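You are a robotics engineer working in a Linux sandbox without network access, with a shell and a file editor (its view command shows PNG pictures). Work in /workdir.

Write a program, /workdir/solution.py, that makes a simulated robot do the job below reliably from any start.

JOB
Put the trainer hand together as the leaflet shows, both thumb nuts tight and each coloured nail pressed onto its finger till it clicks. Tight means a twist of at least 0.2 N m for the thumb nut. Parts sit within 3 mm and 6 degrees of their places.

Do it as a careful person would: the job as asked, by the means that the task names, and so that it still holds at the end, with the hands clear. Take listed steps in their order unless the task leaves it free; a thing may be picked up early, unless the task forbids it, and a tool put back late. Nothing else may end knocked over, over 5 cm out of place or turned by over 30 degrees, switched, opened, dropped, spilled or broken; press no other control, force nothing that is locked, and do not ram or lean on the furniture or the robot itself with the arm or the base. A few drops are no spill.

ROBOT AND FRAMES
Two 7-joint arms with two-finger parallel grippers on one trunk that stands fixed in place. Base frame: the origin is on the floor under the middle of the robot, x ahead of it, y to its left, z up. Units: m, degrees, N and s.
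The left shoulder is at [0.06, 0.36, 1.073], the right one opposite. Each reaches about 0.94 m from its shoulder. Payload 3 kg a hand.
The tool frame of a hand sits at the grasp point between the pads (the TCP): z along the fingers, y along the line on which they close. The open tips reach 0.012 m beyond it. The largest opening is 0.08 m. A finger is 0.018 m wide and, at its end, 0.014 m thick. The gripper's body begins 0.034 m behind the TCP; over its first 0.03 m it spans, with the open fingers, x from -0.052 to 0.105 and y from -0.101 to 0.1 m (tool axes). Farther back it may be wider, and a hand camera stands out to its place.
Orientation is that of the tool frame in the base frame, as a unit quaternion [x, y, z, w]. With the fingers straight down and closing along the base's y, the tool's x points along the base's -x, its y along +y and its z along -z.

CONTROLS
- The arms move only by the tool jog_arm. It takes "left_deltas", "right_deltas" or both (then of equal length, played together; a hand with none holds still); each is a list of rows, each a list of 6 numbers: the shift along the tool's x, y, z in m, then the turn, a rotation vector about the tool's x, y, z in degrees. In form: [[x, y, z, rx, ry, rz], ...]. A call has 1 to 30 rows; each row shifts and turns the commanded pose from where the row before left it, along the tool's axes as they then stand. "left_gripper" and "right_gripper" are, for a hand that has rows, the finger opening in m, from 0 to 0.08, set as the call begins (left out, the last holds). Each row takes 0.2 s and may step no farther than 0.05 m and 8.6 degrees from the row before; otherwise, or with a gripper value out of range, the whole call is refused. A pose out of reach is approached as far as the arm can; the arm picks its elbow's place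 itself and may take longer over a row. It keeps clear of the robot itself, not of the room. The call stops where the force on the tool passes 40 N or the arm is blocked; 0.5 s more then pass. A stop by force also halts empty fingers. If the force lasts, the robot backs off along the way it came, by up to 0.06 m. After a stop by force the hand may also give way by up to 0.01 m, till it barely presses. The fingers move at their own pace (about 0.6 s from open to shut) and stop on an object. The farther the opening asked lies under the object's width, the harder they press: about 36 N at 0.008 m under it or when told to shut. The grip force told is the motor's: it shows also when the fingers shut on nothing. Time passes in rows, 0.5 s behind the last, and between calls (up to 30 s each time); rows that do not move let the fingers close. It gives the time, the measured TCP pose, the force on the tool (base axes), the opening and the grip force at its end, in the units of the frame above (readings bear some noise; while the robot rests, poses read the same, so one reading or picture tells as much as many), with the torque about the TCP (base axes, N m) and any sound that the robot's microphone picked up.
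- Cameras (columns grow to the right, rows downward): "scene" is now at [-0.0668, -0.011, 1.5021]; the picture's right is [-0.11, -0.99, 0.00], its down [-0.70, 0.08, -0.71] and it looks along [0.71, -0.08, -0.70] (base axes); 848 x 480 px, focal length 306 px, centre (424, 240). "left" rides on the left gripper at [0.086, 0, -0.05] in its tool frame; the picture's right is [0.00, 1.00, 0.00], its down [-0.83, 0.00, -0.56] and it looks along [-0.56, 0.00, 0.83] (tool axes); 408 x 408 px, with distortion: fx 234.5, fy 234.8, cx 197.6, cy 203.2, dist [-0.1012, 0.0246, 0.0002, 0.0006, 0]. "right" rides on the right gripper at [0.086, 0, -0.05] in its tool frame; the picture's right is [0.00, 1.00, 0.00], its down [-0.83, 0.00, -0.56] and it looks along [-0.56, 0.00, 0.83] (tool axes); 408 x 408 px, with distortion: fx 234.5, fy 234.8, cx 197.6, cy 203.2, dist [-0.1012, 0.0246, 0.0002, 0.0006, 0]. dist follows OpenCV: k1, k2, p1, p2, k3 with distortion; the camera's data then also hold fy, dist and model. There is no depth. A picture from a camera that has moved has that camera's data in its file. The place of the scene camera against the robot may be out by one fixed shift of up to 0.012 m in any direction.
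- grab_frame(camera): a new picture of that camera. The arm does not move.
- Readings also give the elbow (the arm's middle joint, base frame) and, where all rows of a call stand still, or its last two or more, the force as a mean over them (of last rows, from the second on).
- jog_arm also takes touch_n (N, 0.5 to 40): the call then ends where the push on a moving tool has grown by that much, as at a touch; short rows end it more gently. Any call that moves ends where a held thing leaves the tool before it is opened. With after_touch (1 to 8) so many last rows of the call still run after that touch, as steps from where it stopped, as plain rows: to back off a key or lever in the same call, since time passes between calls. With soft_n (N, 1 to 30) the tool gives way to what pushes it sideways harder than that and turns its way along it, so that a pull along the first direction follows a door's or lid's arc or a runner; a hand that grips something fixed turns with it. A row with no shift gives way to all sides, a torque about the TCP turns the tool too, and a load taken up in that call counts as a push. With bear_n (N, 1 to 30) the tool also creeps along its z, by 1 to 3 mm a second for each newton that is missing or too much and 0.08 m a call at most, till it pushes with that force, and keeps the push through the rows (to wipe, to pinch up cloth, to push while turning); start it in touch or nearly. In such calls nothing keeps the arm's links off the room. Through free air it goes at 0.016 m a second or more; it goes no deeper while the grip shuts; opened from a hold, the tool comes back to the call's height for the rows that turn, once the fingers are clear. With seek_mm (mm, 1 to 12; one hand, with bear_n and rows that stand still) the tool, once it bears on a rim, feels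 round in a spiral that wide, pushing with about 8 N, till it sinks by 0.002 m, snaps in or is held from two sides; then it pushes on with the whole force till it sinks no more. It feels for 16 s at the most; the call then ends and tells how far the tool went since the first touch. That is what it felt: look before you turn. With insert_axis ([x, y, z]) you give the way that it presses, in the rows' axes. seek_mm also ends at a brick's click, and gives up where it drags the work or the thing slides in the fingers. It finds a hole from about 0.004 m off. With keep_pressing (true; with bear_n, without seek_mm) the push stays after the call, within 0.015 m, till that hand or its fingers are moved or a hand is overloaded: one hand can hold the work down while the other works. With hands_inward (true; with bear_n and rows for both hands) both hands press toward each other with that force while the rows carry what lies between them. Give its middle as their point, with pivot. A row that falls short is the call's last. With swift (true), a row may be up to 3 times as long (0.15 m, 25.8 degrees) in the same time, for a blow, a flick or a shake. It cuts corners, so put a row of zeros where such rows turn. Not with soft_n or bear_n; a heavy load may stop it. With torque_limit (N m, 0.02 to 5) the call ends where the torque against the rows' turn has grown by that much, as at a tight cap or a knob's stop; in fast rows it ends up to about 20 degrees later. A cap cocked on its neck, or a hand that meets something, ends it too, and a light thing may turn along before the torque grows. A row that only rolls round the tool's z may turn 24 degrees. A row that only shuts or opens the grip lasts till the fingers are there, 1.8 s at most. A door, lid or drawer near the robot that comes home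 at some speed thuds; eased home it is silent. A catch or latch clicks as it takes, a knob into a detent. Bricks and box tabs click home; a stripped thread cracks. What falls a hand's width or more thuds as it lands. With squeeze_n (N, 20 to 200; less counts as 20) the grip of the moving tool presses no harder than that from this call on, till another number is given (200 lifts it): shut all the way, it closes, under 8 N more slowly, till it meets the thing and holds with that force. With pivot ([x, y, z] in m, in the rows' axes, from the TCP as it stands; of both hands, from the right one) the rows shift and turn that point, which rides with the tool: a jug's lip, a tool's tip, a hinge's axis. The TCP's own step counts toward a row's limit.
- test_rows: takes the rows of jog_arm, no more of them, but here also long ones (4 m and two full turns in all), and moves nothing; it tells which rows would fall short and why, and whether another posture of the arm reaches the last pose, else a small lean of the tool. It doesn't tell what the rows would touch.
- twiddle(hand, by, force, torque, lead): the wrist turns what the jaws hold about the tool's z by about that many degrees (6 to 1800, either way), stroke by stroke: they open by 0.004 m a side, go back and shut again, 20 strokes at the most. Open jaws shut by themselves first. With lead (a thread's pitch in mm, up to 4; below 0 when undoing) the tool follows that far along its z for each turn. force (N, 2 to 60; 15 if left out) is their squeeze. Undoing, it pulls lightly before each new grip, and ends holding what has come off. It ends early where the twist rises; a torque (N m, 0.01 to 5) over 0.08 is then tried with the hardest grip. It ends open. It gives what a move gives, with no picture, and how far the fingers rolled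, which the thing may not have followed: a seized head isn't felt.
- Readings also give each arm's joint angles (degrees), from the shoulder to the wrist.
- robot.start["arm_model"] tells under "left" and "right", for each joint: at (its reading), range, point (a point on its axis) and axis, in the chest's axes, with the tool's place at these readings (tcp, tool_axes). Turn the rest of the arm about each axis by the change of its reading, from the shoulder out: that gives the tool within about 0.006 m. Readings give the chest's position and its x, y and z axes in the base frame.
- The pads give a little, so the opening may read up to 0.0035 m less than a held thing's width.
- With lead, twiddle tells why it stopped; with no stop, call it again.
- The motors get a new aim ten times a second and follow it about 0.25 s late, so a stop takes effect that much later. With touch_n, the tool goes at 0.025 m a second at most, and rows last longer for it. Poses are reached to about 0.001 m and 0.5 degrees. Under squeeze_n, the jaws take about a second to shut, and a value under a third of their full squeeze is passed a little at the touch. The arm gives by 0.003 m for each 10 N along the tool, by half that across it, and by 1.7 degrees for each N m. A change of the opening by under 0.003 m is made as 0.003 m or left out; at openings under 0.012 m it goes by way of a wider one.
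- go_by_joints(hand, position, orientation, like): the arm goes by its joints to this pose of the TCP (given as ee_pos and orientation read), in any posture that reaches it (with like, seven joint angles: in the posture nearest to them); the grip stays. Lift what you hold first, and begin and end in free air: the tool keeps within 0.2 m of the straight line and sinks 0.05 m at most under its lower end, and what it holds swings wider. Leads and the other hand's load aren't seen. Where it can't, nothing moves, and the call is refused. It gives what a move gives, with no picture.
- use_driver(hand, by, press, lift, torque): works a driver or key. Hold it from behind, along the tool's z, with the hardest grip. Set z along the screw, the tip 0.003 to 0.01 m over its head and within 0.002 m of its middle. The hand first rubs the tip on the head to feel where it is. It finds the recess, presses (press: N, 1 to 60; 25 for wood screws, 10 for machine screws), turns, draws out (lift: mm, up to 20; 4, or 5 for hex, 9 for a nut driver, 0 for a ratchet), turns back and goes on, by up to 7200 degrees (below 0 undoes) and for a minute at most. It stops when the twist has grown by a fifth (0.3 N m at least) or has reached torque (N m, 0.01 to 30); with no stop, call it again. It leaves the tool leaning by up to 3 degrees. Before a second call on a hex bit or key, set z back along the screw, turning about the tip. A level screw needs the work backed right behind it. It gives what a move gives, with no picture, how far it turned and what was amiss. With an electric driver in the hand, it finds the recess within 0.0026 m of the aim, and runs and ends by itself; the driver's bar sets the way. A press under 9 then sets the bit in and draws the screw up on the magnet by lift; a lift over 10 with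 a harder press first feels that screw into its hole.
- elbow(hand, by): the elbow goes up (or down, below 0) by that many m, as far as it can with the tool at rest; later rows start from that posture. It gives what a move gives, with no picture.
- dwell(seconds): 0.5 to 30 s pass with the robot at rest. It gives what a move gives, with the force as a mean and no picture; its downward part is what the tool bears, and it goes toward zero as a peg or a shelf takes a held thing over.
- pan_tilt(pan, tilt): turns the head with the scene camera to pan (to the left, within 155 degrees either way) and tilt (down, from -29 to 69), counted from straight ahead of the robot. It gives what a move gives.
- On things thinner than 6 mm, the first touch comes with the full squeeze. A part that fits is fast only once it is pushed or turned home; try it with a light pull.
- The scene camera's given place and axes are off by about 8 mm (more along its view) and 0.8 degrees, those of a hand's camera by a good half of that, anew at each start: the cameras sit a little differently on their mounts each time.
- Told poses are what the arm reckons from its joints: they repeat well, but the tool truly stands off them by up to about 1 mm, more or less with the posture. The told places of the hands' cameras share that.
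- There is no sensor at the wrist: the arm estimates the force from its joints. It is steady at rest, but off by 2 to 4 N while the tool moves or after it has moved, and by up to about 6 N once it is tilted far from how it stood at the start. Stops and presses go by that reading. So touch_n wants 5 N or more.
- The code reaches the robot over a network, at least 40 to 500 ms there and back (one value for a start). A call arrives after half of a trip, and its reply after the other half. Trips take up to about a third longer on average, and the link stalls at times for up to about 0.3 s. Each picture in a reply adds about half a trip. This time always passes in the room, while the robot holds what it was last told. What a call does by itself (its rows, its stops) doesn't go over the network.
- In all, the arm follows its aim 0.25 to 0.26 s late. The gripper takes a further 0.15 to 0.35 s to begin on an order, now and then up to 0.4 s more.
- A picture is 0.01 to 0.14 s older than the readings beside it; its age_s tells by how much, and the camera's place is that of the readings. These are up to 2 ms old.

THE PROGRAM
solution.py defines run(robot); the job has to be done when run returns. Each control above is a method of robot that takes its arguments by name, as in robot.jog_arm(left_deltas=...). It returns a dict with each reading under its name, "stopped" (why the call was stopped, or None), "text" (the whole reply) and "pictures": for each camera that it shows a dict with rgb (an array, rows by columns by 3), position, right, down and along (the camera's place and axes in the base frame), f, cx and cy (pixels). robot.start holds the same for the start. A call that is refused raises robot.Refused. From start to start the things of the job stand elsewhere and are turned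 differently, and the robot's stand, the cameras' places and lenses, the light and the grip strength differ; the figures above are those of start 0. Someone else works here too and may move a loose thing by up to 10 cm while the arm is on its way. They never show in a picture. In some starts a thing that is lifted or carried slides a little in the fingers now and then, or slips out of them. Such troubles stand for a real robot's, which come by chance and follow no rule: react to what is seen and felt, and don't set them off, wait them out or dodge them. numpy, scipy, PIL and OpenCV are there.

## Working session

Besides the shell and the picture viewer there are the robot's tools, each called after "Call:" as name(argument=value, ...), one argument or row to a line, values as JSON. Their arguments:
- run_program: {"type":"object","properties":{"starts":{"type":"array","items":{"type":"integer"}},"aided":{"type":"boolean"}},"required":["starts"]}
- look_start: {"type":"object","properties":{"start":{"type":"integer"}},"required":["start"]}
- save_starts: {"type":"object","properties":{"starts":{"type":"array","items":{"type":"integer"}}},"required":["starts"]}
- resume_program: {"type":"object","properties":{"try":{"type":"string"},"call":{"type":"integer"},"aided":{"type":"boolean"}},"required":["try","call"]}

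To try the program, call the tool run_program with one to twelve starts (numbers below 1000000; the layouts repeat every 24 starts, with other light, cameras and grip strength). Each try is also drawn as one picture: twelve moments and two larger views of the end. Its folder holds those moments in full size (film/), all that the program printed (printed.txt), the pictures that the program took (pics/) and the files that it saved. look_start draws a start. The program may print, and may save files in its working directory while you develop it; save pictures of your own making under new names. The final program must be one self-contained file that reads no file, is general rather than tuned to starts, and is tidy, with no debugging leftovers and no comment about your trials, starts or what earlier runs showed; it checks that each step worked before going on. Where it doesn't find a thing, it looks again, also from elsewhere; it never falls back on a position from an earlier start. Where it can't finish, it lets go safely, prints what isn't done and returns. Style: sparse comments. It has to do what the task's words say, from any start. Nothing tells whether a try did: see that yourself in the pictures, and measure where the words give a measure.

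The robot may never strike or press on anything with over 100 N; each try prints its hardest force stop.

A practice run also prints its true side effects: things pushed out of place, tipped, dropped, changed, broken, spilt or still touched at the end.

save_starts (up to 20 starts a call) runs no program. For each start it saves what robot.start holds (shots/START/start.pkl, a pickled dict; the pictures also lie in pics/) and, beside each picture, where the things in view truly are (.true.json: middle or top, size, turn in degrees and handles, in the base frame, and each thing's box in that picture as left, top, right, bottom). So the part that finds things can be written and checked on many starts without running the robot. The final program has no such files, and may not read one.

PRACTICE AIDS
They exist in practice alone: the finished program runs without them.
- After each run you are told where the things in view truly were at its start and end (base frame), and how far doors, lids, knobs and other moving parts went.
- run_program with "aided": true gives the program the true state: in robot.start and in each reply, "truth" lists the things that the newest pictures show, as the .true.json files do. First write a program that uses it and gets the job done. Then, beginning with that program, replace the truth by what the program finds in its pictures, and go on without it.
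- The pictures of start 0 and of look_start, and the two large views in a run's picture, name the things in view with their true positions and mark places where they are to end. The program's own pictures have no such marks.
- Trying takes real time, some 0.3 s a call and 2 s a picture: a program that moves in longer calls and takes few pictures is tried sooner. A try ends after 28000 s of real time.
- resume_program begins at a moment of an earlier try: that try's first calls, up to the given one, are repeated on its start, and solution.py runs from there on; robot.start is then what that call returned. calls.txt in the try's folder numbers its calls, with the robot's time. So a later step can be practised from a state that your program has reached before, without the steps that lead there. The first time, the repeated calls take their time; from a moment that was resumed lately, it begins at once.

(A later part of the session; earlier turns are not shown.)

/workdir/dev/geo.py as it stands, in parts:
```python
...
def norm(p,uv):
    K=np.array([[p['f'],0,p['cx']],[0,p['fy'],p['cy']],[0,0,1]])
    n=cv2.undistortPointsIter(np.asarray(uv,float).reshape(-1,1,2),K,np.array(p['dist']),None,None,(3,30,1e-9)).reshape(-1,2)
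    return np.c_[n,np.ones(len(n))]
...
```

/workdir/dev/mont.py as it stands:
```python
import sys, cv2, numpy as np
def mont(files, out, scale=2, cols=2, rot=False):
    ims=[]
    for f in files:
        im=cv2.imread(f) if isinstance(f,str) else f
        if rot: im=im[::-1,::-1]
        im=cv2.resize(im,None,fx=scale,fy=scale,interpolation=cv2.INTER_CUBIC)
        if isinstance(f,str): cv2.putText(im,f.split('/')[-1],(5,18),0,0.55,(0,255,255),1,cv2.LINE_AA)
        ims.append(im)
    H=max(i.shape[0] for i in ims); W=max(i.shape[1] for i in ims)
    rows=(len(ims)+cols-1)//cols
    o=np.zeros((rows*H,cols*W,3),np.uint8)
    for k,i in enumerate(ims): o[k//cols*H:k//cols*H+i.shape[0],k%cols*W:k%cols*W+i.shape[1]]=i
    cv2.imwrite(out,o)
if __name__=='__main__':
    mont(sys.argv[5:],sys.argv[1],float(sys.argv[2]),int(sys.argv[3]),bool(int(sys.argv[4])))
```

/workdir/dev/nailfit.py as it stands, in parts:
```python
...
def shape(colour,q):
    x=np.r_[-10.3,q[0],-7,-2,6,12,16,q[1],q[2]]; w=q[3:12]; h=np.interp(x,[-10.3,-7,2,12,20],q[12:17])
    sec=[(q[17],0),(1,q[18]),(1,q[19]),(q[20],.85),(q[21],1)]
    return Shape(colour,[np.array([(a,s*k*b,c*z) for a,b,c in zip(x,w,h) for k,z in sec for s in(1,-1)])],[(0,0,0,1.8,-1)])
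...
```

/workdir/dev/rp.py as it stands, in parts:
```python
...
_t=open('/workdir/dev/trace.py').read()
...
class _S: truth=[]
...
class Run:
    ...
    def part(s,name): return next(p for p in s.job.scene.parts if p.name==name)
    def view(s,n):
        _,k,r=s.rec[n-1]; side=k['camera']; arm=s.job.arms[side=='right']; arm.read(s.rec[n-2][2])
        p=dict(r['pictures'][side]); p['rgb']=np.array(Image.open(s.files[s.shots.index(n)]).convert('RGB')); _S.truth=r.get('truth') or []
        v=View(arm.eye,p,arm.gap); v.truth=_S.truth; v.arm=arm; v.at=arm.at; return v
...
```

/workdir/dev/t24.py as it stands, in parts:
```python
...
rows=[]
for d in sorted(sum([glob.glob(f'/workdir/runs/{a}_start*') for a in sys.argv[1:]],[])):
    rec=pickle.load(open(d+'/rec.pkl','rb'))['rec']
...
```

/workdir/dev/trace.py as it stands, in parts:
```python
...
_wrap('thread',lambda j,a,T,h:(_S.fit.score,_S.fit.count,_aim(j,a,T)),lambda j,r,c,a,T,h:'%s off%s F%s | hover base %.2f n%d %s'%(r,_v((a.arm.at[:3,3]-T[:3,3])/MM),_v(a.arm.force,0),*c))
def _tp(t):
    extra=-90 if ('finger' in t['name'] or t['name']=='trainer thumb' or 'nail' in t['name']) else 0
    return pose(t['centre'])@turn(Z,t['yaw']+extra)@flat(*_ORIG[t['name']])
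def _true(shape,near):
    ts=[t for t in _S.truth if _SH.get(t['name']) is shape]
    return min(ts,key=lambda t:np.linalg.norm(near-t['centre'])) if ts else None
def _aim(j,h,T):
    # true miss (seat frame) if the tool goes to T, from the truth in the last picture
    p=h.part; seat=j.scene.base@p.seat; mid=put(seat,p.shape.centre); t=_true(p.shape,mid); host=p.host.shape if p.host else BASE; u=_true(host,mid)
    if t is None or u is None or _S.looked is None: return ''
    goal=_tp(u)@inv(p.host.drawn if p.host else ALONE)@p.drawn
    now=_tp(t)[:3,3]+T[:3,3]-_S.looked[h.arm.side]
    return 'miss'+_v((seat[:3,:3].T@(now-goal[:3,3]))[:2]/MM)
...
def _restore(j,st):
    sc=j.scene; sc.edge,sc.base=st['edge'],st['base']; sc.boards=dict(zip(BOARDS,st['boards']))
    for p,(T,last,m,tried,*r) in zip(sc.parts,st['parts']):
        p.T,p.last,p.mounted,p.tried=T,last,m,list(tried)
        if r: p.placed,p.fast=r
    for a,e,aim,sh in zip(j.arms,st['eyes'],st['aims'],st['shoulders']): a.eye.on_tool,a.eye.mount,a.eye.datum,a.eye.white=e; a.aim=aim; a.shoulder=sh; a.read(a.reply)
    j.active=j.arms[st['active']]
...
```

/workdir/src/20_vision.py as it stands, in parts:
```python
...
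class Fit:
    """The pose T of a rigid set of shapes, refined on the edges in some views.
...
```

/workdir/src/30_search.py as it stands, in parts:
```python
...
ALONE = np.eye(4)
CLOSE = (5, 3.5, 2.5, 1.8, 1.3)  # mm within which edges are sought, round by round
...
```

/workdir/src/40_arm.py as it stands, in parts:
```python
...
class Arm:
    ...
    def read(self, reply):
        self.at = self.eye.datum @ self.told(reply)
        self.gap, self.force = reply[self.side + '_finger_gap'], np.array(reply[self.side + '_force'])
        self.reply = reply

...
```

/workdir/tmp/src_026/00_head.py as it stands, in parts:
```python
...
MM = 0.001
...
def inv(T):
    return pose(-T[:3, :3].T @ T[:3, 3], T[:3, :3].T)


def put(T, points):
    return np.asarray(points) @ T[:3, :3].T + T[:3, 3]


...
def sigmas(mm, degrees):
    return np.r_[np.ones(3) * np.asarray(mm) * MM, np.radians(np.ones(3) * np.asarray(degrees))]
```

```bash
cd /workdir && for d in runs/039_start*; do echo -n "${d##*start}: "; grep -E "pick .* nail|poise" $d/trace.txt | sed -E 's/.*pick (.).* nail (.) G.*/\1\2/; s/.*poise off(\([^)]*\)) *(miss)?(.*)/\3;/' | tr -d '\n'; echo; done; cat src/20_vision.py
```

```text
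1: pr(-0.2,-0.8);br;tr(-1.3,0.1);tr(-1.7,-0.4);rr(-0.3,-0.3);yr(-0.7,-1.3);
10: pr(-1.0,0.0);br;tr(0.1,0.2);rrrrrl(-0.6,0.2);yr(0.1,-0.2);yr(1.7,-0.7);
11: pr(0.4,-0.6);br(-1.6,-0.7);bl;tr(-1.2,0.3);rr(-0.2,-0.1);yr(-0.6,0.4);
13: pr(1.1,-1.2);br(-0.7,-0.5);tr(0.1,-1.1);rr(0.8,-0.6);yr(-0.0,0.3);
15: pr(0.2,-0.1);br;tr(0.6,-1.1);tl(-1.7,0.8);rr(-0.5,0.8);yr(-0.2,-0.1);
18: pr(-0.6,-0.1);br(-1.5,1.5);tr(-0.5,-0.5);tl(-0.8,0.2);rr(0.3,0.7);rl(-0.5,0.0);yr(-0.7,0.7);yr(-0.7,1.1);
21: pr(0.8,-0.6);br(-0.5,0.5);tr(-0.8,-1.1);rr(-1.2,-1.0);rl(-0.1,-1.3);yr(-1.9,-1.1);yr(-0.7,-0.9);
22: pr(-0.6,0.1);pl(0.2,-1.3);br;tr(-0.6,-0.0);rr(0.7,0.1);yr(-0.3,-1.4);yr(0.2,-0.2);
6: pr(-0.4,0.2);pl(-1.3,-0.1);br(-1.4,-0.2);tr(-1.4,0.5);tr(-0.4,0.4);rr(0.2,-0.7);yr(-0.3,1.1);
64: pr(0.7,-1.5);br(-1.6,-0.5);br(1.4,1.3);br(-0.6,0.0);tr(-2.7,-0.8);tl(-0.2,0.6);rr(-0.0,-0.3);yr(-0.4,1.0);
68: pr(-0.1,0.3);br;tr(0.4,-0.1);rr(0.2,-0.1);yr(-0.7,-0.7);yr(-0.3,0.4);
9: pr(1.3,0.4);br(0.6,-0.6);tr(0.1,-0.1);rr(1.1,0.0);yr(-0.6,-0.1);

# ---------------------------------------------------------------- pictures

# Direction (degrees), tolerance, least and greatest strength of (log R/G, log B/G).
COLOURS = {
    'skin': (-41, 19, 0.15, 0.62), 'brass': (-76, 16, 0.28, 9), 'cradle': (41, 22, 0.12, 0.42),
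    'plum': (29, 16, 0.30, 9), 'pink': (31, 16, 0.33, 9), 'board': (135, 50, 0.045, 0.35),
    'purple': (63, 15, 0.42, 9), 'blue': (115, 20, 0.40, 9), 'red': (8, 14, 0.50, 9),
    'teal': (178, 24, 0.35, 9), 'yellow': (-84, 13, 0.45, 9)}


def likeness(rgb, colour):
    angle, spread, least, most = COLOURS[colour]
    q = np.log(np.maximum(rgb, 0) + 5)
    u, v = q[..., 0] - q[..., 1], q[..., 2] - q[..., 1]
    strength = np.hypot(u, v)
    off = np.abs(wrap(np.degrees(np.arctan2(v, u)) - angle))
    terms = [(spread - off) / (0.6 * spread), (strength - least) / (0.6 * least), (most - strength) / (0.3 * most)]
    return np.clip(0.5 + np.min(terms, 0), 0, 1)


def look_alike(a, b):
    (angle_a, _, least_a, most_a), (angle_b, _, least_b, most_b) = COLOURS[a], COLOURS[b]
    return abs(angle_a - angle_b) < 25 and max(least_a, least_b) < min(most_a, most_b)


def tint(rgb, colour):
    if colour == 'board':
        return -rgb.mean(-1) / 2
    a = np.radians(COLOURS[colour][0])
    return np.cos(a) * (rgb[..., 0] - rgb[..., 1]) + np.sin(a) * (rgb[..., 2] - rgb[..., 1])


def sample(image, uv):
    uv = np.asarray(uv, np.float32)
    flat = uv.reshape(-1, uv.shape[-2], 2)
    out = cv2.remap(image, flat, None, cv2.INTER_LINEAR, borderMode=cv2.BORDER_REPLICATE)
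    return out.reshape(uv.shape[:-1] + image.shape[2:])


def jaws(gap):
    """Convex pieces of the two gripper fingers in the tool frame."""
    g = gap / MM / 2
    parts = [box(-9.5, 9.5, g, g + 15, -5, 12.5),
             np.vstack([box(-10, 10, g + 8, g + 16, -5, -5), box(-11, 11, g + 17, g + 26, -22, -22)]),
             box(-11, 11, g + 11, g + 27, -40, -21)]
    return [p * MM * (1, side, 1) for p in parts for side in (1, -1)]


def camera_pose(picture):
    axes = np.stack([picture[k] for k in ('right', 'down', 'along')], 1)
    return pose(picture['position'], Rotation.from_matrix(axes).as_matrix())


class Eye:
    """What has been learnt about one hand and its camera."""

    def __init__(self, on_tool):
        self.on_tool = on_tool
        self.mount, self.datum = np.eye(4), np.eye(4)
        self.white = np.ones(3, np.float32)


class View:
    def __init__(self, eye, picture, gap):
        self.eye, self.gap, self.raw = eye, gap, picture['rgb']
        self.told = camera_pose(picture)
        self.focal = np.array([picture['f'], picture.get('fy', picture['f'])])
        self.middle = np.array([picture['cx'], picture['cy']])
        self.dist = np.array(picture.get('dist', np.zeros(5)), float)
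        self.size = np.array(self.raw.shape[1::-1])
        self.refresh()

    def refresh(self):
        self.rgb = self.raw.astype(np.float32) / self.eye.white
        self.maps = {}
        hidden = np.zeros(self.raw.shape[:2], np.uint8)
        body = box(-25, 22, -100, 100, -50, -35) * MM
        to_camera = inv(self.eye.on_tool @ self.eye.mount)
        for piece in jaws(self.gap) + [body]:
            cv2.fillPoly(hidden, [self.polygon(put(to_camera, piece))], 1)
        hidden = cv2.dilate(hidden, np.ones((5, 5), np.uint8))
        hidden[:3], hidden[-3:], hidden[:, :3], hidden[:, -3:] = 1, 1, 1, 1
        self.open = 1 - hidden.astype(np.float32)

    @property
    def camera(self):
        return self.eye.datum @ self.told @ self.eye.mount

    def pixels(self, P):
        p = P[..., :2] / np.maximum(P[..., 2:], 1e-3)
        x, y = p[..., 0], p[..., 1]
        k1, k2, p1, p2, k3 = self.dist
        r = np.minimum(x * x + y * y, 3.0)
        bent = np.stack([x * k + 2 * p1 * x * y + p2 * (r + 2 * x * x),
                         y * k + p1 * (r + 2 * y * y) + 2 * p2 * x * y], -1)
        return np.clip(bent * self.focal + self.middle, -5000, 5000)

    def project(self, points):
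        return self.pixels(put(inv(self.camera), points))

    def polygon(self, P, scale=1):
        ring = P[hull(P)]
        t = np.linspace(0, 1, 6, endpoint=False)[:, None]
        dense = ring[:, None] * (1 - t) + np.roll(ring, -1, 0)[:, None] * t
        return np.round(self.pixels(dense.reshape(-1, 3)) * scale).astype(np.int32)

    def on_plane(self, uv, z):
        K = np.array([[self.focal[0], 0, self.middle[0]], [0, self.focal[1], self.middle[1]], [0, 0, 1]])
        n = cv2.undistortPoints(np.asarray(uv, float).reshape(-1, 1, 2), K, self.dist).reshape(-1, 2)
        C = self.camera
        rays = np.c_[n, np.ones(len(n))] @ C[:3, :3].T
        return C[:3, 3] + rays * ((z - C[2, 3]) / np.minimum(rays[:, 2], -1e-3))[:, None]

    def shows(self, colour):
        if colour not in self.maps:
            self.maps[colour] = likeness(cv2.GaussianBlur(self.rgb, (0, 0), 0.8), colour).astype(np.float32)
        return self.maps[colour]

    def plan(self, image, xs, ys, z):
        """The image as it falls on a level plane, and where that is in sight."""
        grid = np.stack(np.meshgrid(xs, ys, [z], indexing='ij'), -1)[:, :, 0]
        return sample(image, self.project(grid)), self.sees(grid)

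    def sees(self, points):
        P = put(inv(self.camera), points)
        return (sample(self.open, self.pixels(P)) > 0.9) & (P[..., 2] > 0.02)

    def cover(self, things):
        mask = np.zeros(self.raw.shape[:2], np.uint8)
        for solids, T in things:
            M = inv(self.camera) @ T
            for solid in solids:
                P = put(M, solid.corners)
                if P[:, 2].min() > 0.02:
                    cv2.fillPoly(mask, [self.polygon(P, 8)], 1, shift=3)
        return mask


def hull(P):
    flat = (P[:, :2] / np.maximum(P[:, 2:], 1e-3)).astype(np.float32)
    return cv2.convexHull(flat, returnPoints=False)[:, 0]


def outline(view, shape, M, spacing=2.5):
    """Points of the shape on its silhouette and hole rims, with the direction along the edge."""
    polygons, found = [], []
    for solid in shape.pieces:
        piece = solid.corners
        P = put(M, piece)
        if P[:, 2].min() < 0.004:
            continue
        order = hull(P)
        ring = piece[order]
        flat = P[order, :2] / P[order, 2:] * view.focal
        edge = np.roll(flat, -1, 0) - flat
        length = np.maximum(np.linalg.norm(edge, axis=1), 1e-9)
        start = np.r_[0, np.cumsum(length)]
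        s = np.arange(0.5, start[-1], max(spacing, start[-1] / 400))
        i = np.searchsorted(start, s) - 1
        t = ((s - start[i]) / length[i])[:, None]
        along = np.roll(ring, -1, 0) - ring
        normal = np.c_[edge[:, 1], -edge[:, 0]] / length[:, None]
        polygons.append((normal, (normal * flat).sum(1)))
        found.append((ring[i] + t * along[i], along[i], flat[i] + t * edge[i] + 1.2 * normal[i]))
    points, tangents, rims = [np.zeros((0, 3))], [np.zeros((0, 3))], [np.zeros(0, bool)]
    for k, (p, along, outside) in enumerate(found):
        free = np.ones(len(p), bool)
        for j, (normal, offset) in enumerate(polygons):
            if j != k:
                free &= (outside @ normal.T - offset).max(1) > 0
        points.append(p[free])
        tangents.append(along[free])
        rims.append(np.zeros(free.sum(), bool))
    lens = inv(M)[:3, 3]
    for centre, radius, facing in shape.holes:
        if facing * unit(lens - centre)[2] > 0.35 and put(M, centre)[2] > 0.02:
            ring = np.c_[circle(1, n=20), np.zeros(20)]
            points.append(centre + radius * ring)
            tangents.append(facing * np.cross(Z, ring))
            rims.append(np.ones(20, bool))
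    return np.vstack(points), np.vstack(tangents), np.concatenate(rims)


def masked(P, rim, colour, others):
    """Which points (camera frame) lie behind other things, or before things of the same colour."""
    hidden = np.zeros(len(P), bool)
    depth = np.linalg.norm(P, axis=1)
    rays = P / depth[:, None]
    for shape, M in others:
        lens = inv(M)[:3, 3]
        for solid in shape.solids:
            centre = put(M, solid.centre)
            near = np.flatnonzero(~hidden & (centre @ centre - (rays @ centre) ** 2 < (solid.radius + 0.002) ** 2))
            if len(near):
                alike = shape.colour == colour and solid in shape.pieces
                enter, leave = solid.pierce(lens, rays[near] @ M[:3, :3], 1.2 * MM * alike)
                behind = enter < depth[near] - (5 if alike else 2) * MM
                hidden[near] = (enter < leave) & (leave > 0) & (behind | (alike & ~rim[near]))
    return hidden


def edges(view, shape, M, reach, others):
    """Looks across the predicted outline for the real edge; M takes the shape into the camera frame."""
    points, tangents, rim = outline(view, shape, M)
    P = put(M, points)
    if not len(P):
        return None
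    keep = (sample(view.open, view.pixels(P)) > 0.9) & (P[:, 2] > 0.02)
    keep[keep] = ~masked(P[keep], rim[keep], shape.colour, others)
    if not keep.any():
        return None
    points, tangents, rim, P = (a[keep] for a in (points, tangents, rim, P))
    uv, per_mm = view.pixels(P), view.focal[0] * MM / P[:, 2]
    tangents = tangents / np.maximum(np.linalg.norm(tangents, axis=1), 1e-12)[:, None]
    along = view.pixels(P + 1e-5 * tangents @ M[:3, :3].T) - uv
    normal = np.c_[along[:, 1], -along[:, 0]] / np.maximum(np.linalg.norm(along, axis=1), 1e-12)[:, None]
    span = np.clip(reach * per_mm, 2, 30)[:, None]
    s = np.arange(-np.ceil(span.max()) - 4, np.ceil(span.max()) + 4.01, 0.5)
    line = uv[:, None] + s[:, None] * normal[:, None]
    rgb = sample(view.rgb, line)
    like = ndimage.uniform_filter1d(sample(view.shows(shape.colour), line), 3, 1)
    inner, outer = np.roll(like, 5, 1), np.roll(like, -5, 1)
    light = ndimage.uniform_filter1d(rgb.mean(2), 9, 1) + 15
    slope = -ndimage.gaussian_filter1d(tint(rgb, shape.colour), 1.6, 1, order=1)
    weight = inner * (1 - outer)
    if rim.any():
        slope[rim] = ndimage.gaussian_filter1d(tint(rgb[rim], shape.colour) + rgb[rim].mean(2) / 2, 1.4, 1, order=1) * -1
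        weight[rim] = inner[rim] * (np.abs(s) <= np.maximum(2.5 * per_mm[rim, None], 2))
    peak = (slope >= np.roll(slope, 1, 1)) & (slope > np.roll(slope, -1, 1)) & (np.abs(s) <= span)
    peak &= (weight > 0.3) & (slope > np.where(rim, 0.03, 0.008)[:, None] * light)
    peak &= sample(view.open, line) > 0.9
    merit = peak * np.sqrt(np.abs(slope)) * weight / (1 + (s / (0.8 * span)) ** 2)
    k = np.clip(merit.argmax(1), 1, len(s) - 2)
    i = np.arange(len(k))
    a, b, c = slope[i, k - 1], slope[i, k], slope[i, k + 1]
    shift = s[k] + 0.25 * np.clip((a - c) / np.minimum(a - 2 * b + c, -1e-9), -1, 1)
    hit = merit[i, k] > 0
    return dict(count=len(hit), points=points[hit], normal=normal[hit], rim=rim[hit], span=span[hit, 0],
                grain=np.maximum(0.8, 0.4 * per_mm[hit]), target=(uv + shift[:, None] * normal)[hit])


def misfit(view, M, seen):
    """Edge distances in pixels, and their derivatives by the shape's pose and by the camera's."""
    p, n = seen['points'], seen['normal']
    P = put(M, p)
    uv = view.pixels(P + 1e-6 * np.eye(4, 3)[:, None])
    g = ((uv[:3] - uv[3]) * n).sum(2).T / 1e-6
    local = g @ M[:3, :3]
    return ((uv[3] - seen['target']) * n).sum(1), np.c_[local, np.cross(p, local)], -np.c_[g, np.cross(P, g)]


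class Fit:
    """The pose T of a rigid set of shapes, refined on the edges in some views.

    sigma ties it to the pose given, about the pivot. A held set is fitted in the tool frame; with mounts, the cameras are fitted too.
    score is the share of the outline in sight that was found, count the number of its points, holes the rims found.
    """

    def __init__(self, members, T, views, sigma, reaches, others=(), pivot=None, held=False, mounts=False):
        self.shape, prior = members[0][0], T
        C = pose(self.shape.centre if pivot is None else pivot)
        eyes = list({id(v.eye): v.eye for v in views}.values()) if mounts else []
        slack = np.zeros((len(views), 6))
        loose = sigmas(0.35, 0.07) * (1 if len(views) > 1 and not held else 0.01)
        ties = 1 / np.concatenate([sigma] + [loose] * len(views) + [sigmas(7, 0.8)] * len(eyes)) ** 2

        def lens(k):
            eye = views[k].eye
            return inv(eye.on_tool @ eye.mount if held else views[k].camera @ exp(slack[k]))

        for reach in reaches:
            seen = []
            for k, view in enumerate(views):
                L = lens(k)
                around = [(s, (inv(view.camera) if held else L) @ P) for s, P in others]
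                for i, (shape, offset) in enumerate(members):
                    rest = [(s, L @ T @ P) for j, (s, P) in enumerate(members) if j != i]
                    found = edges(view, shape, L @ T @ offset, reach, around + rest)
                    if found:
                        found['points'] = put(offset, found['points'])
                        seen.append((k, found))
            for width in (1.2, 0.7, 0.5):
                state = np.concatenate([log(inv(prior @ C) @ T @ C), slack.ravel()] + [log(e.mount) for e in eyes])
                H, g = np.diag(ties), ties * state
                for k, found in seen:
                    r, by_pose, by_camera = misfit(views[k], lens(k) @ T, found)
                    by_pose[:, 3:] -= np.cross(C[:3, 3], by_pose[:, :3])
                    blocks = [0, 1 + k] + ([1 + len(views) + eyes.index(views[k].eye)] if mounts else [])
                    J = np.hstack([by_pose] + [by_camera] * (len(blocks) - 1) + [r[:, None]])
                    w = np.where(found['rim'], 1.2, 0.6) / (found['grain'] * (1 + (r / (width * found['span'])) ** 2)) ** 2
                    bleed = J.T @ (w * ~found['rim'])
                    N = J.T @ (J * w[:, None]) - np.outer(bleed, bleed) / (w @ ~found['rim'] + 1 / 0.3 ** 2)
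                    index = (6 * np.array(blocks)[:, None] + np.arange(6)).ravel()
                    H[np.ix_(index, index)] += N[:-1, :-1]
                    g[index] += N[:-1, -1]
                d = -np.linalg.solve(H, g).reshape(-1, 6)
                T = T @ C @ exp(d[0]) @ inv(C)
                slack += d[1:1 + len(views)]
                for eye, change in zip(eyes, d[1 + len(views):]):
                    eye.mount = eye.mount @ exp(change)
        self.T, self.count = T, sum(found['count'] for _, found in seen)
        close = [np.exp(-0.5 * (misfit(views[k], lens(k) @ T, found)[0] / found['grain']) ** 2) for k, found in seen]
        self.score = sum(c.sum() for c in close) / max(self.count, 30)
        self.holes = sum(c[found['rim']].sum() for c, (_, found) in zip(close, seen)) / 20 / len(views)
```

```bash
cd /workdir && cat dev/t20.py | head -40; sed -n 1,30p dev/fin.py
```

```text
exec(open('/workdir/dev/rp.py').read())
cols=[]
for name in sys.argv[1:]:
    R=Run(name); j=R.job
    for st in R.states:
        if st[0]=='pick' and 'nail' in st[1]:
            _restore(j,st[3]); p=R.part(st[1]); sc=j.scene
            vs=[R.view(n) for n in R.shots_after(st[2],2)]
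            up=np.abs(p.T[2,:3])
            f=Fit([(p.shape,ALONE)],p.T,vs,sigmas(2-1.3*up,.1+2*up),CLOSE,sc.around(p.centre,p.shape,p))
            s2=[s for s in R.states if s[0]=='look_in_hand' and s[2]>st[2]][0]; G=s2[4]; v=R.view(s2[2])
            g=Fit([(p.shape,ALONE)],inv(G),[v],sigmas((2,.3,.01),.01),CLOSE,(),held=True)
            print(st[1:3],'G00 %.0f'%G[0,0],'%.2f'%f.score,_v((inv(p.T)@f.T)[:3,3]/MM),'pitch %.1f'%np.degrees(-f.T[2,0]),'| hand %.2f'%g.score,_v((G@g.T)[:3,3]/MM))
            col=[]
            for w,T in ((vs[0],f.T),(vs[1],f.T),(v,v.at@inv(G))):
                im=draw(w,[(p.shape,T)],4,False); im=cv2.copyMakeBorder(im,200,200,200,200,0); c=(w.project(put(T,p.shape.centre))*4).astype(int)+200
                col.append(im[c[1]-180:c[1]+180,c[0]-110:c[0]+110])
            cols.append(np.vstack(col))
cv2.imwrite('tmp/a.png',np.hstack([cols[i] for i in (0,1,2,4,7,8,15)]))
# true seat errors over time (aided runs): python3 dev/fin.py RUN
exec(open('/workdir/dev/rp.py').read())
def eye_err(truth):
    b=[t for t in truth if t['name']=='trainer hand base']
    if not b: return {}
    B=true_pose(b[0]); out={}
    for p in PARTS:
        for t in truth:
            if _SH.get(t['name']) is p.shape:
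                c=put(inv(B@p.seat),t['centre'])+np.array(_ORIG[t['name']])*MM
                if np.linalg.norm(c[:2])<.012 and abs(c[2])<.009:
                    O=inv(B@p.seat)@true_pose(t); dy=wrap(heading(O[:3,0])); dy=0 if p.shape is NUT else wrap(2*dy)/2 if p.shape is CUFF else dy
                    out[p.name]=(np.linalg.norm(c[:2])/MM,c[2]/MM,dy,t['tilt'],np.linalg.norm(O[:2,3])/MM if p.shape is not CUFF else 0)
    return out
PARTS=Scene().parts
if __name__=='__main__':
  for d in sorted(glob.glob(f'/workdir/runs/{sys.argv[1]}_start*'),key=lambda d:int(d.split('start')[1])):
    rec=pickle.load(open(d+'/rec.pkl','rb'))['rec']; last={}; ev=[]
    for i,(n,k,r) in enumerate(rec):
        if n=='grab_frame' and r.get('truth'):
            for name,e in eye_err(r['truth']).items():
                if 'finger' in name or name=='thumb':
                    off=e[4]>3.6
                    if name in last and (last[name][4]>3.6)!=off and e[3]<4 and abs(e[1])<1.5: ev.append('%s %s@%d'%(name[:5],'OFF' if off else 'on',i+1))
                    if e[3]>=4 or abs(e[1])>=1.5: continue
                last[name]=e
    worst=max(last.items(),key=lambda x:x[1][0])
    print(d.split('/')[-1],len(last),'worst %s %.1f'%(worst[0],worst[1][0]),'| bad:',[(n,*[round(float(v),1) for v in e]) for n,e in last.items() if e[0]>2.6 or abs(e[1])>1.8 or abs(e[2])>4.5 or e[4]>3.6],ev)
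```

```bash
cd /workdir && cat dev/rp.py && cat > dev/t25.py <<'E'
# across error of nail aim, in tool y; and the nail blob's across position in the picture
exec(open('/workdir/dev/rp.py').read())
np.set_printoptions(precision=2,suppress=True)
rows=[]; tiles=[]
for d in sorted(sum([glob.glob(f'/workdir/runs/{a}_start*') for a in sys.argv[1:]],[])):
    R=Run(d.split('/')[-1]); j=R.job; line=''
    for k,st in enumerate(R.states):
        if st[0]=='look_in_hand' and 'nail' in st[1]:
            n=st[2]; nxt=[s for s in R.states[k+1:] if s[2]>n][0]; _restore(j,nxt[3]); p=R.part(st[1]); sc=j.scene; G=st[4]
            v=R.view(n); _S.truth=R.rec[n-1][2]['truth']
            N=v.at@inv(G); tn=_true(p.shape,N[:3,3]); F=sc.base@p.host.placed
            _S.truth=R.rec[n-1][2]['truth']+R.rec[n-3][2]['truth']+R.rec[n-4][2]['truth']
            tf=_true(p.host.shape,put(F,p.host.shape.centre))
            if tn is None or tf is None or np.linalg.norm(put(F,p.host.shape.centre)-tf['centre'])>.01: continue
            y=v.at[:3,1]; x=v.at[:3,0]; peg=(inv(p.host.drawn)@p.drawn)[:3,3]
            eh=(N[:3,3]-_tp(tn)[:3,3])/MM; ef=(put(F,peg)-put(_tp(tf),peg))/MM
            v.open[:]=1
            g=Fit([(p.shape,ALONE)],inv(G),[v],sigmas((2,2,.3),(.3,1,.3)),CLOSE,(),held=True)
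            dd=(g.T[:3,3]-inv(G)[:3,3])/MM
            rows.append((eh@y,ef@y,(ef-eh)@y,dd[1],g.score,g.count,eh@x,ef@x,(ef-eh)@x,dd[0],G[0,0]))
            line+=' %s%s%+d[%.1f %.1f|%.1f]'%(st[1][0],R.rec[n-1][1]['camera'][0],round(G[0,0]),eh@y,ef@y,dd[1])
    print(d.split('start')[1],line)
A=np.array(rows); print('e_hand e_host miss seen score count | x: hand host miss seen, flip'); print(A.mean(0)); print(A.std(0)); print(np.corrcoef(A[:,:4].T))
for w in (0,.5,1,1.3): print(w,(A[:,2]-w*A[:,3]).mean().round(2),(A[:,2]-w*A[:,3]).std().round(2))
for s in (1,-1): B=A[A[:,-1]*s>0]; print(s,len(B),B.mean(0),B.std(0))
E
python3 dev/t25.py 039
```

```text
# helpers to load a traced run
import pickle, glob, sys, time, json, os
src=''.join(open(f).read() for f in sorted(glob.glob('/workdir/src/*.py')))
exec(compile(src,'src','exec'))
_t=open('/workdir/dev/trace.py').read()
exec(_t[:_t.index('class _S:')]); exec(_t[_t.index('def _v(x'):_t.index('class _Spy')]); exec(_t[_t.index('def _restore'):_t.index('_run=run')])
class _S: truth=[]
sys.path.insert(0,'/workdir/dev')
from mont import mont
from PIL import Image
np.set_printoptions(suppress=True,linewidth=200)
def true_pose(t):
    extra=-90 if ('finger' in t['name'] or t['name']=='trainer thumb' or 'nail' in t['name']) else 0
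    return pose(t['centre'])@turn(Z,t['yaw']+extra)@flat(*_ORIG[t['name']])
class Run:
    def __init__(s,name):
        s.dir=glob.glob(f'/workdir/runs/{name}')[0]; d=pickle.load(open(s.dir+'/rec.pkl','rb')); s.rec=d['rec']; s.states=d['states']; s.start=d['start']; s.job=Job(s)
        s.shots=[i+1 for i,(n,k,r) in enumerate(s.rec) if n=='grab_frame']
        s.files=[f for f in sorted(glob.glob(s.dir+'/pics/*.png'),key=lambda f:int(os.path.basename(f).split('_')[0])) if not os.path.basename(f).startswith('000')]
        s.files=s.files[len(s.files)-len(s.shots):]
    def state(s,n):
        st=[x for x in s.states if x[2]<=n][-1]; _restore(s.job,st[3]); return st
    def part(s,name): return next(p for p in s.job.scene.parts if p.name==name)
    def view(s,n):
        _,k,r=s.rec[n-1]; side=k['camera']; arm=s.job.arms[side=='right']; arm.read(s.rec[n-2][2])
        p=dict(r['pictures'][side]); p['rgb']=np.array(Image.open(s.files[s.shots.index(n)]).convert('RGB')); _S.truth=r.get('truth') or []
        v=View(arm.eye,p,arm.gap); v.truth=_S.truth; v.arm=arm; v.at=arm.at; return v
    def shots_after(s,n,k): return [i for i in s.shots if i>n][:k]
def draw(v,things,scale=3,crop=True,held=False,pad=25):
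    im=cv2.resize(np.clip(v.rgb,0,255).astype(np.uint8)[...,::-1].copy(),None,fx=scale,fy=scale,interpolation=cv2.INTER_CUBIC); allp=[]
    for shape,T,*col in things:
        M=inv(v.eye.on_tool@v.eye.mount if held else v.camera)@T
        p,_,rim=outline(v,shape,M,1.5)
        if not len(p): continue
        uv=v.pixels(put(M,p)); allp.append(uv)
        for q in uv: cv2.circle(im,tuple(np.round(((q+.5)*scale-.5)*8).astype(int).tolist()),5,col[0] if col else (0,255,0),-1,cv2.LINE_AA,3)
    if crop and allp:
        a=np.vstack(allp); lo=np.clip(a.min(0)-pad,0,400).astype(int)*scale; hi=np.clip(a.max(0)+pad,8,408).astype(int)*scale
        im=im[lo[1]:max(hi[1],lo[1]+9),lo[0]:max(hi[0],lo[0]+9)]
    return im
def seat_errors(truth):
    b=[t for t in truth if t['name']=='trainer hand base']
    if not b: return {}
    B=true_pose(b[0]); out={}
    for p in Scene().parts:
        for t in truth:
            if _SH.get(t['name']) is p.shape:
                c=put(inv(B@p.seat),t['centre'])+np.array(_ORIG[t['name']])*MM
                if np.linalg.norm(c[:2])<.012 and abs(c[2])<.012:
                    dy=wrap(heading((inv(B@p.seat)@true_pose(t))[:3,0])); dy=0 if p.shape is NUT else wrap(2*dy)/2 if p.shape is CUFF else dy
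                    out[p.name]=(c/MM,dy,t['tilt'])
    return outTraceback (most recent call last):
  File "/workdir/dev/t25.py", line 11, in <module>
    N=v.at@inv(G); tn=_true(p.shape,N[:3,3]); F=sc.base@p.host.placed
                      ^^^^^
NameError: name '_true' is not defined. Did you mean: 'True'?
```

```bash
cd /workdir && cat >> dev/rp.py <<'E'
exec(_t[_t.index('def _tp('):_t.index('def _aim(')])
E
python3 dev/t25.py 039
```

```text
1  pr+1[0.1 0.7|0.1] tr+1[0.5 0.7|0.1] tr+1[-0.1 0.5|0.1] rr+1[-0.0 0.1|0.0] yr+1[-0.4 1.0|-0.1]
10  pr-1[-0.4 -0.2|0.1] tr+1[0.4 0.1|-0.1] rr+1[3.2 0.2|-0.1] rl+1[0.3 -0.1|-0.3] yr+1[0.3 0.1|0.1] yr+1[-0.0 0.7|-0.6]
11  pr-1[-0.3 -0.5|-0.3] br+1[-0.0 0.4|-0.3] tr+1[0.4 -0.1|-0.1] rr+1[0.2 0.2|-0.2] yr+1[0.5 -0.0|-0.1]
13  pr-1[0.1 -0.5|0.0] br+1[0.5 0.7|0.0] tr+1[0.2 1.1|-0.1] rr+1[0.2 0.8|0.1] yr+1[0.6 0.5|0.1]
15  pr-1[-0.1 -0.4|-0.3] tr+1[-0.5 0.4|-0.2] tl+1[0.7 0.0|-0.2] rr+1[0.3 -0.4|-0.2] yr+1[-0.1 -0.2|-0.4]
18  pr-1[-0.4 -0.5|0.3] br+1[1.8 0.8|0.4] tr+1[1.0 1.1|0.3] tl+1[0.5 -0.2|0.0] rr+1[-0.1 -0.2|0.4] rl+1[0.2 0.2|0.0] yr+1[0.8 0.4|0.3] yr+1[1.5 0.6|0.5]
21  pr-1[-0.1 -0.7|0.3] br+1[0.1 -0.1|0.2] tr+1[0.2 0.8|0.1] rr+1[0.0 0.7|0.2] rl+1[-0.9 0.1|0.1] yr+1[-0.7 0.6|0.3] yr+1[-0.2 0.6|0.2]
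22  pr-1[-0.1 0.5|0.2] pl+1[-0.5 0.1|-0.5] tr+1[0.4 0.2|0.4] rr+1[0.3 -0.0|0.2] yr+1[-0.3 1.1|0.2] yr+1[0.0 0.1|0.2]
6  pr+1[0.3 0.1|0.3] pl+1[-0.2 -0.0|-0.1] br+1[0.3 0.7|0.1] tr+1[0.5 -0.2|0.3] tr+1[0.3 -0.2|0.2] rr+1[-0.1 0.3|0.2] yr+1[0.6 -0.3|0.1]
64  pr-1[0.8 -0.4|0.2] br+1[-0.4 0.2|0.1] br+1[-0.0 -0.8|-0.7] br+1[-0.4 -0.1|0.2] tr+1[-0.3 0.1|0.2] tl+1[0.3 0.2|0.3] rr+1[-0.4 -0.2|0.2] yr+1[0.5 -0.3|0.3]
68  pr+1[0.1 -0.5|-0.4] tr+1[-0.5 -0.6|-0.4] rr+1[-0.8 -0.8|-0.3] yr+1[0.1 -0.1|-0.6] yr+1[-0.0 -0.4|-0.5]
9  pr-1[-0.0 0.5|0.0] br+1[-0.6 0.1|-0.0] tr+1[-0.3 0.1|-0.1] rr+1[-0.8 -0.8|0.0] yr+1[-0.1 0.3|0.1]
e_hand e_host miss seen score count | x: hand host miss seen, flip
[ 0.13  0.12 -0.    0.02  0.6  60.38  0.34  0.08 -0.25  0.46  0.75]
[0.6  0.48 0.68 0.27 0.08 3.95 0.77 0.54 0.72 0.87 0.66]
[[ 1.    0.22 -0.73  0.18]
 [ 0.22  1.    0.51  0.3 ]
 [-0.73  0.51  1.    0.05]
 [ 0.18  0.3   0.05  1.  ]]
0 -0.0 0.68
0.5 -0.01 0.69
1 -0.02 0.72
1.3 -0.03 0.75
1 63 [ 0.15  0.17  0.03  0.01  0.61 60.54  0.43  0.15 -0.28  0.39  1.  ] [0.62 0.46 0.69 0.27 0.07 4.09 0.71 0.48 0.72 0.88 0.  ]
-1 9 [-0.04 -0.24 -0.2   0.07  0.54 59.22 -0.3  -0.38 -0.08  0.96 -1.  ] [0.33 0.42 0.53 0.23 0.08 2.48 0.89 0.65 0.69 0.54 0.  ]
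```

```bash
cd /workdir && for d in runs/039_start* runs/038_start*; do python3 - $d <<'E'
import sys,re
L=open(sys.argv[1]+'/trace.txt').read().split('\n'); blk=[]; 
def flush():
    if blk and ('finger' in blk[0] or 'thumb' in blk[0]) and any('thread False' in l for l in blk):
        print('==',sys.argv[1][5:])
        for l in blk:
            if re.search(r'pick |place |look_in_hand|thread ',l): print(re.sub(r' F\(.*hover base','',re.sub(r'\s+',' ',l[10:]))[:150])
for l in L:
    if re.search(r'^\s*\d+\s+\d+ mount ',l): flush(); blk=[]
    blk.append(l)
flush()
E
done
```

```text
== 039_start1
 pick index finger r G(68,0,14) lean8/8 open12 room2.9 c3.0
 place lift3.5 lean1 play6 c6.1
 look_in_hand score0.29/0.39/0.57 n34 moved(1.9,0.3,7.2)(0.0,4.3,-0.2) err(-1.6,-0.5,3.8) yaw-0.3 tilt 3/8
 thread False off(-0.3,0.4,9.8) 0.81 n150 miss(-3.3,-2.0)
 look_in_hand score0.63/0.72/0.73 n35 moved(-0.0,-0.1,0.5)(0.1,0.4,-0.0) err(-1.6,-0.8,3.9) yaw-0.4 tilt 7/12
 thread False off(-0.2,0.9,9.3) 0.83 n165 miss(-2.9,-2.5)
 look_in_hand score0.48/0.50/0.54 n35 moved(0.1,0.2,0.9)(-0.2,1.0,0.0) err(-2.0,0.1,3.3) yaw-0.1 tilt 7/10
 thread False off(-0.4,0.2,2.8) 0.85 n172 miss(-1.8,-0.2)
 look_in_hand score0.51/0.50/0.57 n35 moved(0.0,-0.3,0.5)(0.4,0.4,-0.2) err(-2.1,0.5,3.1) yaw-0.4 tilt 8/10
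 thread False off(0.8,0.6,2.7) 0.84 n170 miss(-4.8,0.3)
 pick index finger l G(67,0,18) lean3/0 open12 room3.2 c3.3
 place lift2.0 lean3 play6 c4.1
 look_in_hand score0.81/0.81/0.80 n209 moved(-0.0,-0.2,-0.6)(-0.5,-0.7,0.2) err(0.3,0.3,-1.0) yaw0.3 tilt 4/4
 thread True off(-0.5,-0.8,0.2) 0.99 n100 miss(0.2,-0.5)
== 039_start22
 pick ring finger r G(54,0,18) lean8/8 open12 room2.5 c5.1
 place lift3.5 lean0 play6 c6.8
 look_in_hand score0.70/0.69/0.69 n172 moved(0.1,0.1,-0.2)(0.6,-0.2,0.1) err(-1.0,-0.1,-1.3) yaw-0.1 tilt 8/9
 thread False off(-0.3,0.5,2.5) 0.85 n242 miss(-3.1,-1.1)
 look_in_hand score0.74/0.72/0.71 n173 moved(0.1,0.1,0.0)(0.6,0.1,0.0) err(-1.4,-0.2,-2.1) yaw-0.1 tilt 8/8
 thread False off(-0.0,0.5,3.0) 0.85 n252 miss(-3.5,-1.9)
 look_in_hand score0.72/0.72/0.72 n173 moved(0.0,0.2,0.3)(0.4,0.2,-0.1) err(-1.0,-0.3,-1.6) yaw-0.4 tilt 8/7
 thread True off(0.3,0.2,-0.0) 0.88 n251 miss(-1.6,-0.9)
== 039_start64
 pick ring finger r G(39,0,-1) lean1/180 open7 room2.9 c3.2
 look_in_hand score0.51/0.50/0.49 n121 moved(-0.5,-0.1,0.7)(-0.0,0.5,-0.4) err(-0.8,-0.8,0.1) yaw86.1 tilt 90/90
 pick ring finger l G(60,0,18) lean2/0 open12 room3.7 c2.7
 place lift3.5 lean8 play6 c4.8
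 look_in_hand score0.78/0.79/0.79 n197 moved(0.1,-0.1,-0.4)(-0.8,-0.6,0.1) err(-0.0,-0.2,-1.2) yaw0.1 tilt 9/9
 thread False off(-0.3,-0.7,1.7) 0.80 n205 miss(-1.4,-0.8)
 look_in_hand score0.77/0.77/0.77 n190 moved(-0.3,-0.4,1.7)(-0.6,1.7,0.3) err(-0.4,-0.1,-0.3) yaw0.3 tilt 6/6
 thread False off(-0.1,-0.7,2.0) 0.79 n206 miss(-2.0,-0.6)
 look_in_hand score0.77/0.77/0.77 n192 moved(-0.2,-0.3,1.4)(-0.5,1.4,0.2) err(-0.6,-0.2,-0.8) yaw-0.6 tilt 7/6
 thread True off(-0.0,0.1,0.2) 0.78 n199 miss(-0.8,-1.4)
== 039_start68
 pick ring finger r G(61,0,17) lean8/8 open12 room5.1 c3.3
 place lift3.5 lean0 play6 c6.1
 look_in_hand score0.57/0.65/0.71 n43 moved(-0.1,-0.0,-0.1)(-0.0,-0.4,0.3) err(-1.4,-0.5,1.3) yaw0.1 tilt 8/10
 thread False off(-0.2,-0.1,6.7) 0.79 n261 miss(-2.9,0.5)
 look_in_hand score0.58/0.65/0.68 n43 moved(-0.1,-0.0,0.8)(0.0,0.7,0.0) err(-0.8,-1.0,1.1) yaw0.8 tilt 7/9
 thread False off(0.1,-0.0,6.6) 0.82 n252 miss(-2.6,0.7)
 look_in_hand score0.51/0.48/0.51 n47 moved(-0.0,0.0,1.8)(-0.1,2.2,-0.0) err(-1.5,-1.3,0.4) yaw-0.0 tilt 6/6
 thread True off(-0.0,0.2,-0.0) 0.82 n257 miss(-2.2,-0.2)
== 039_start9
 pick little finger r G(31,0,16) lean1/0 open12 room2.4 c0.8
 place lift2.0 lean3 play6 c2.3
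 look_in_hand score0.65/0.72/0.74 n121 moved(-0.7,0.2,-1.5)(0.1,-1.2,-0.2) err(-2.4,-1.4,-0.9) yaw-0.5 tilt 4/4
 thread False off(0.6,0.2,5.1) 0.78 n362 miss(-3.1,-0.4)
 look_in_hand score0.70/0.74/0.74 n119 moved(-0.3,-0.0,0.1)(0.0,0.5,-0.1) err(-3.2,-1.0,-2.3) yaw-0.2 tilt 3/2
 thread False off(0.6,0.5,6.0) 0.79 n359 miss(-3.9,0.1)
 look_in_hand score0.70/0.74/0.73 n119 moved(-0.2,-0.0,0.2)(-0.0,0.2,0.1) err(-2.4,-0.3,-1.7) yaw0.2 tilt 3/3
 thread False off(0.3,0.3,5.5) 0.79 n355 miss(-1.3,0.4)
 look_in_hand score0.71/0.74/0.74 n119 moved(-0.1,0.0,0.1)(-0.0,0.1,-0.0) err(-2.2,-0.2,-1.2) yaw0.2 tilt 2/3
 thread False off(0.8,-0.4,5.8) 0.79 n352 miss(-4.0,1.3)
 pick little finger r G(31,0,16) lean1/0 open12 room2.6 c0.4
 place lift2.0 lean3 play6 c1.9
 look_in_hand score0.74/0.74/0.75 n117 moved(0.5,0.2,0.5)(0.1,-0.1,-0.4) err(-1.4,-0.4,0.3) yaw-0.5 tilt 3/3
 thread False off(0.1,-0.1,6.5) 0.79 n362 miss(-1.7,0.7)
 look_in_hand score0.76/0.76/0.76 n117 moved(0.1,0.1,-0.0)(0.1,-0.0,-0.1) err(-1.7,0.0,0.3) yaw-0.3 tilt 3/3
 thread False off(0.6,-0.3,7.4) 0.78 n351 miss(-1.9,1.1)
 look_in_hand score0.74/0.74/0.74 n115 moved(0.1,0.0,-0.0)(0.1,-0.2,0.0) err(-2.2,-0.4,0.5) yaw-0.3 tilt 3/3
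 thread True off(0.1,0.0,-0.0) 0.78 n356 miss(-0.8,1.0)
== 038_start2
 pick index finger r G(54,0,18) lean7/8 open12 room3.1 c6.2
 place lift3.5 lean1 play6 c7.7
 look_in_hand score0.67/0.66/0.61 n189 moved(0.1,0.0,0.2)(-0.4,-0.1,-0.3) err(-0.1,0.3,-2.1) yaw0.5 tilt 8/8
 thread False off(0.5,-0.4,3.9) 0.89 n189 miss(-1.6,1.3)
 look_in_hand score0.66/0.66/0.67 n188 moved(-0.2,-0.3,1.2)(-0.3,1.3,0.2) err(-0.2,0.1,-2.3) yaw-0.0 tilt 7/7
 thread True off(0.0,0.0,-0.0) 0.90 n183 miss(-1.8,-1.2)
== 038_start2
 pick ring finger r G(39,-10,8) lean8/82 open12 room2.1 c6.2 unsquare
 look_in_hand score0.67/0.69/0.69 n114 moved(0.3,-1.1,0.2)(-2.7,0.1,0.6) err(0.5,0.7,-0.5) yaw-177.0 tilt 93/100
 pick ring finger r G(47,-7,14) lean9/44 open12 room3.0 c9.8 unsquare
 look_in_hand score0.86/0.85/0.83 n164 moved(0.4,-0.3,0.3)(-2.0,0.1,-0.4) err(0.5,0.3,-0.4) yaw-1.3 tilt 48/49
 pick ring finger r G(67,0,16) lean0/0 open12 room2.3 c3.1
 place lift3.5 lean8 play6 c5.2
 look_in_hand score0.74/0.75/0.75 n196 moved(0.1,0.4,-0.1)(-0.2,-0.5,-0.4) err(-0.3,-0.5,-2.0) yaw-0.2 tilt 9/8
 thread False off(-0.2,0.2,1.2) 0.77 n126 miss(-2.1,-0.3)
 look_in_hand score0.74/0.74/0.74 n200 moved(-0.3,-0.2,2.0)(-0.1,1.8,0.2) err(-1.1,-0.8,-1.3) yaw0.4 tilt 6/6
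 thread False off(-0.1,0.1,1.9) 0.78 n126 miss(-3.6,-0.9)
 look_in_hand score0.76/0.76/0.76 n199 moved(-0.2,-0.2,1.7)(-0.1,1.5,0.1) err(-0.8,-0.0,-1.8) yaw0.0 tilt 6/6
 thread True off(-0.3,-0.1,-0.1) 0.77 n122 miss(-1.8,0.0)
== 038_start4
 pick middle finger r G(46,0,12) lean0/0 open12 room6.5 c1.5
 place lift2.0 lean3 play6 c2.3
 look_in_hand score0.78/0.78/0.77 n161 moved(0.2,0.7,-0.1)(-0.1,-0.4,-0.3) err(-1.1,0.7,-0.6) yaw-0.4 tilt 3/3
 thread False off(0.6,0.2,6.5) 0.78 n317 miss(-1.6,0.5)
 look_in_hand score0.77/0.78/0.78 n161 moved(-0.0,0.0,0.1)(-0.0,0.0,0.0) err(-0.3,0.4,-0.6) yaw0.0 tilt 3/3
 thread False off(-0.1,0.3,5.5) 0.77 n323 miss(-1.0,0.1)
 look_in_hand score0.78/0.78/0.78 n162 moved(-0.0,0.0,0.0)(0.1,0.0,-0.0) err(-1.0,0.5,-0.3) yaw-0.2 tilt 3/3
 thread True off(0.7,0.0,0.5) 0.77 n319 miss(-0.2,-0.4)
```

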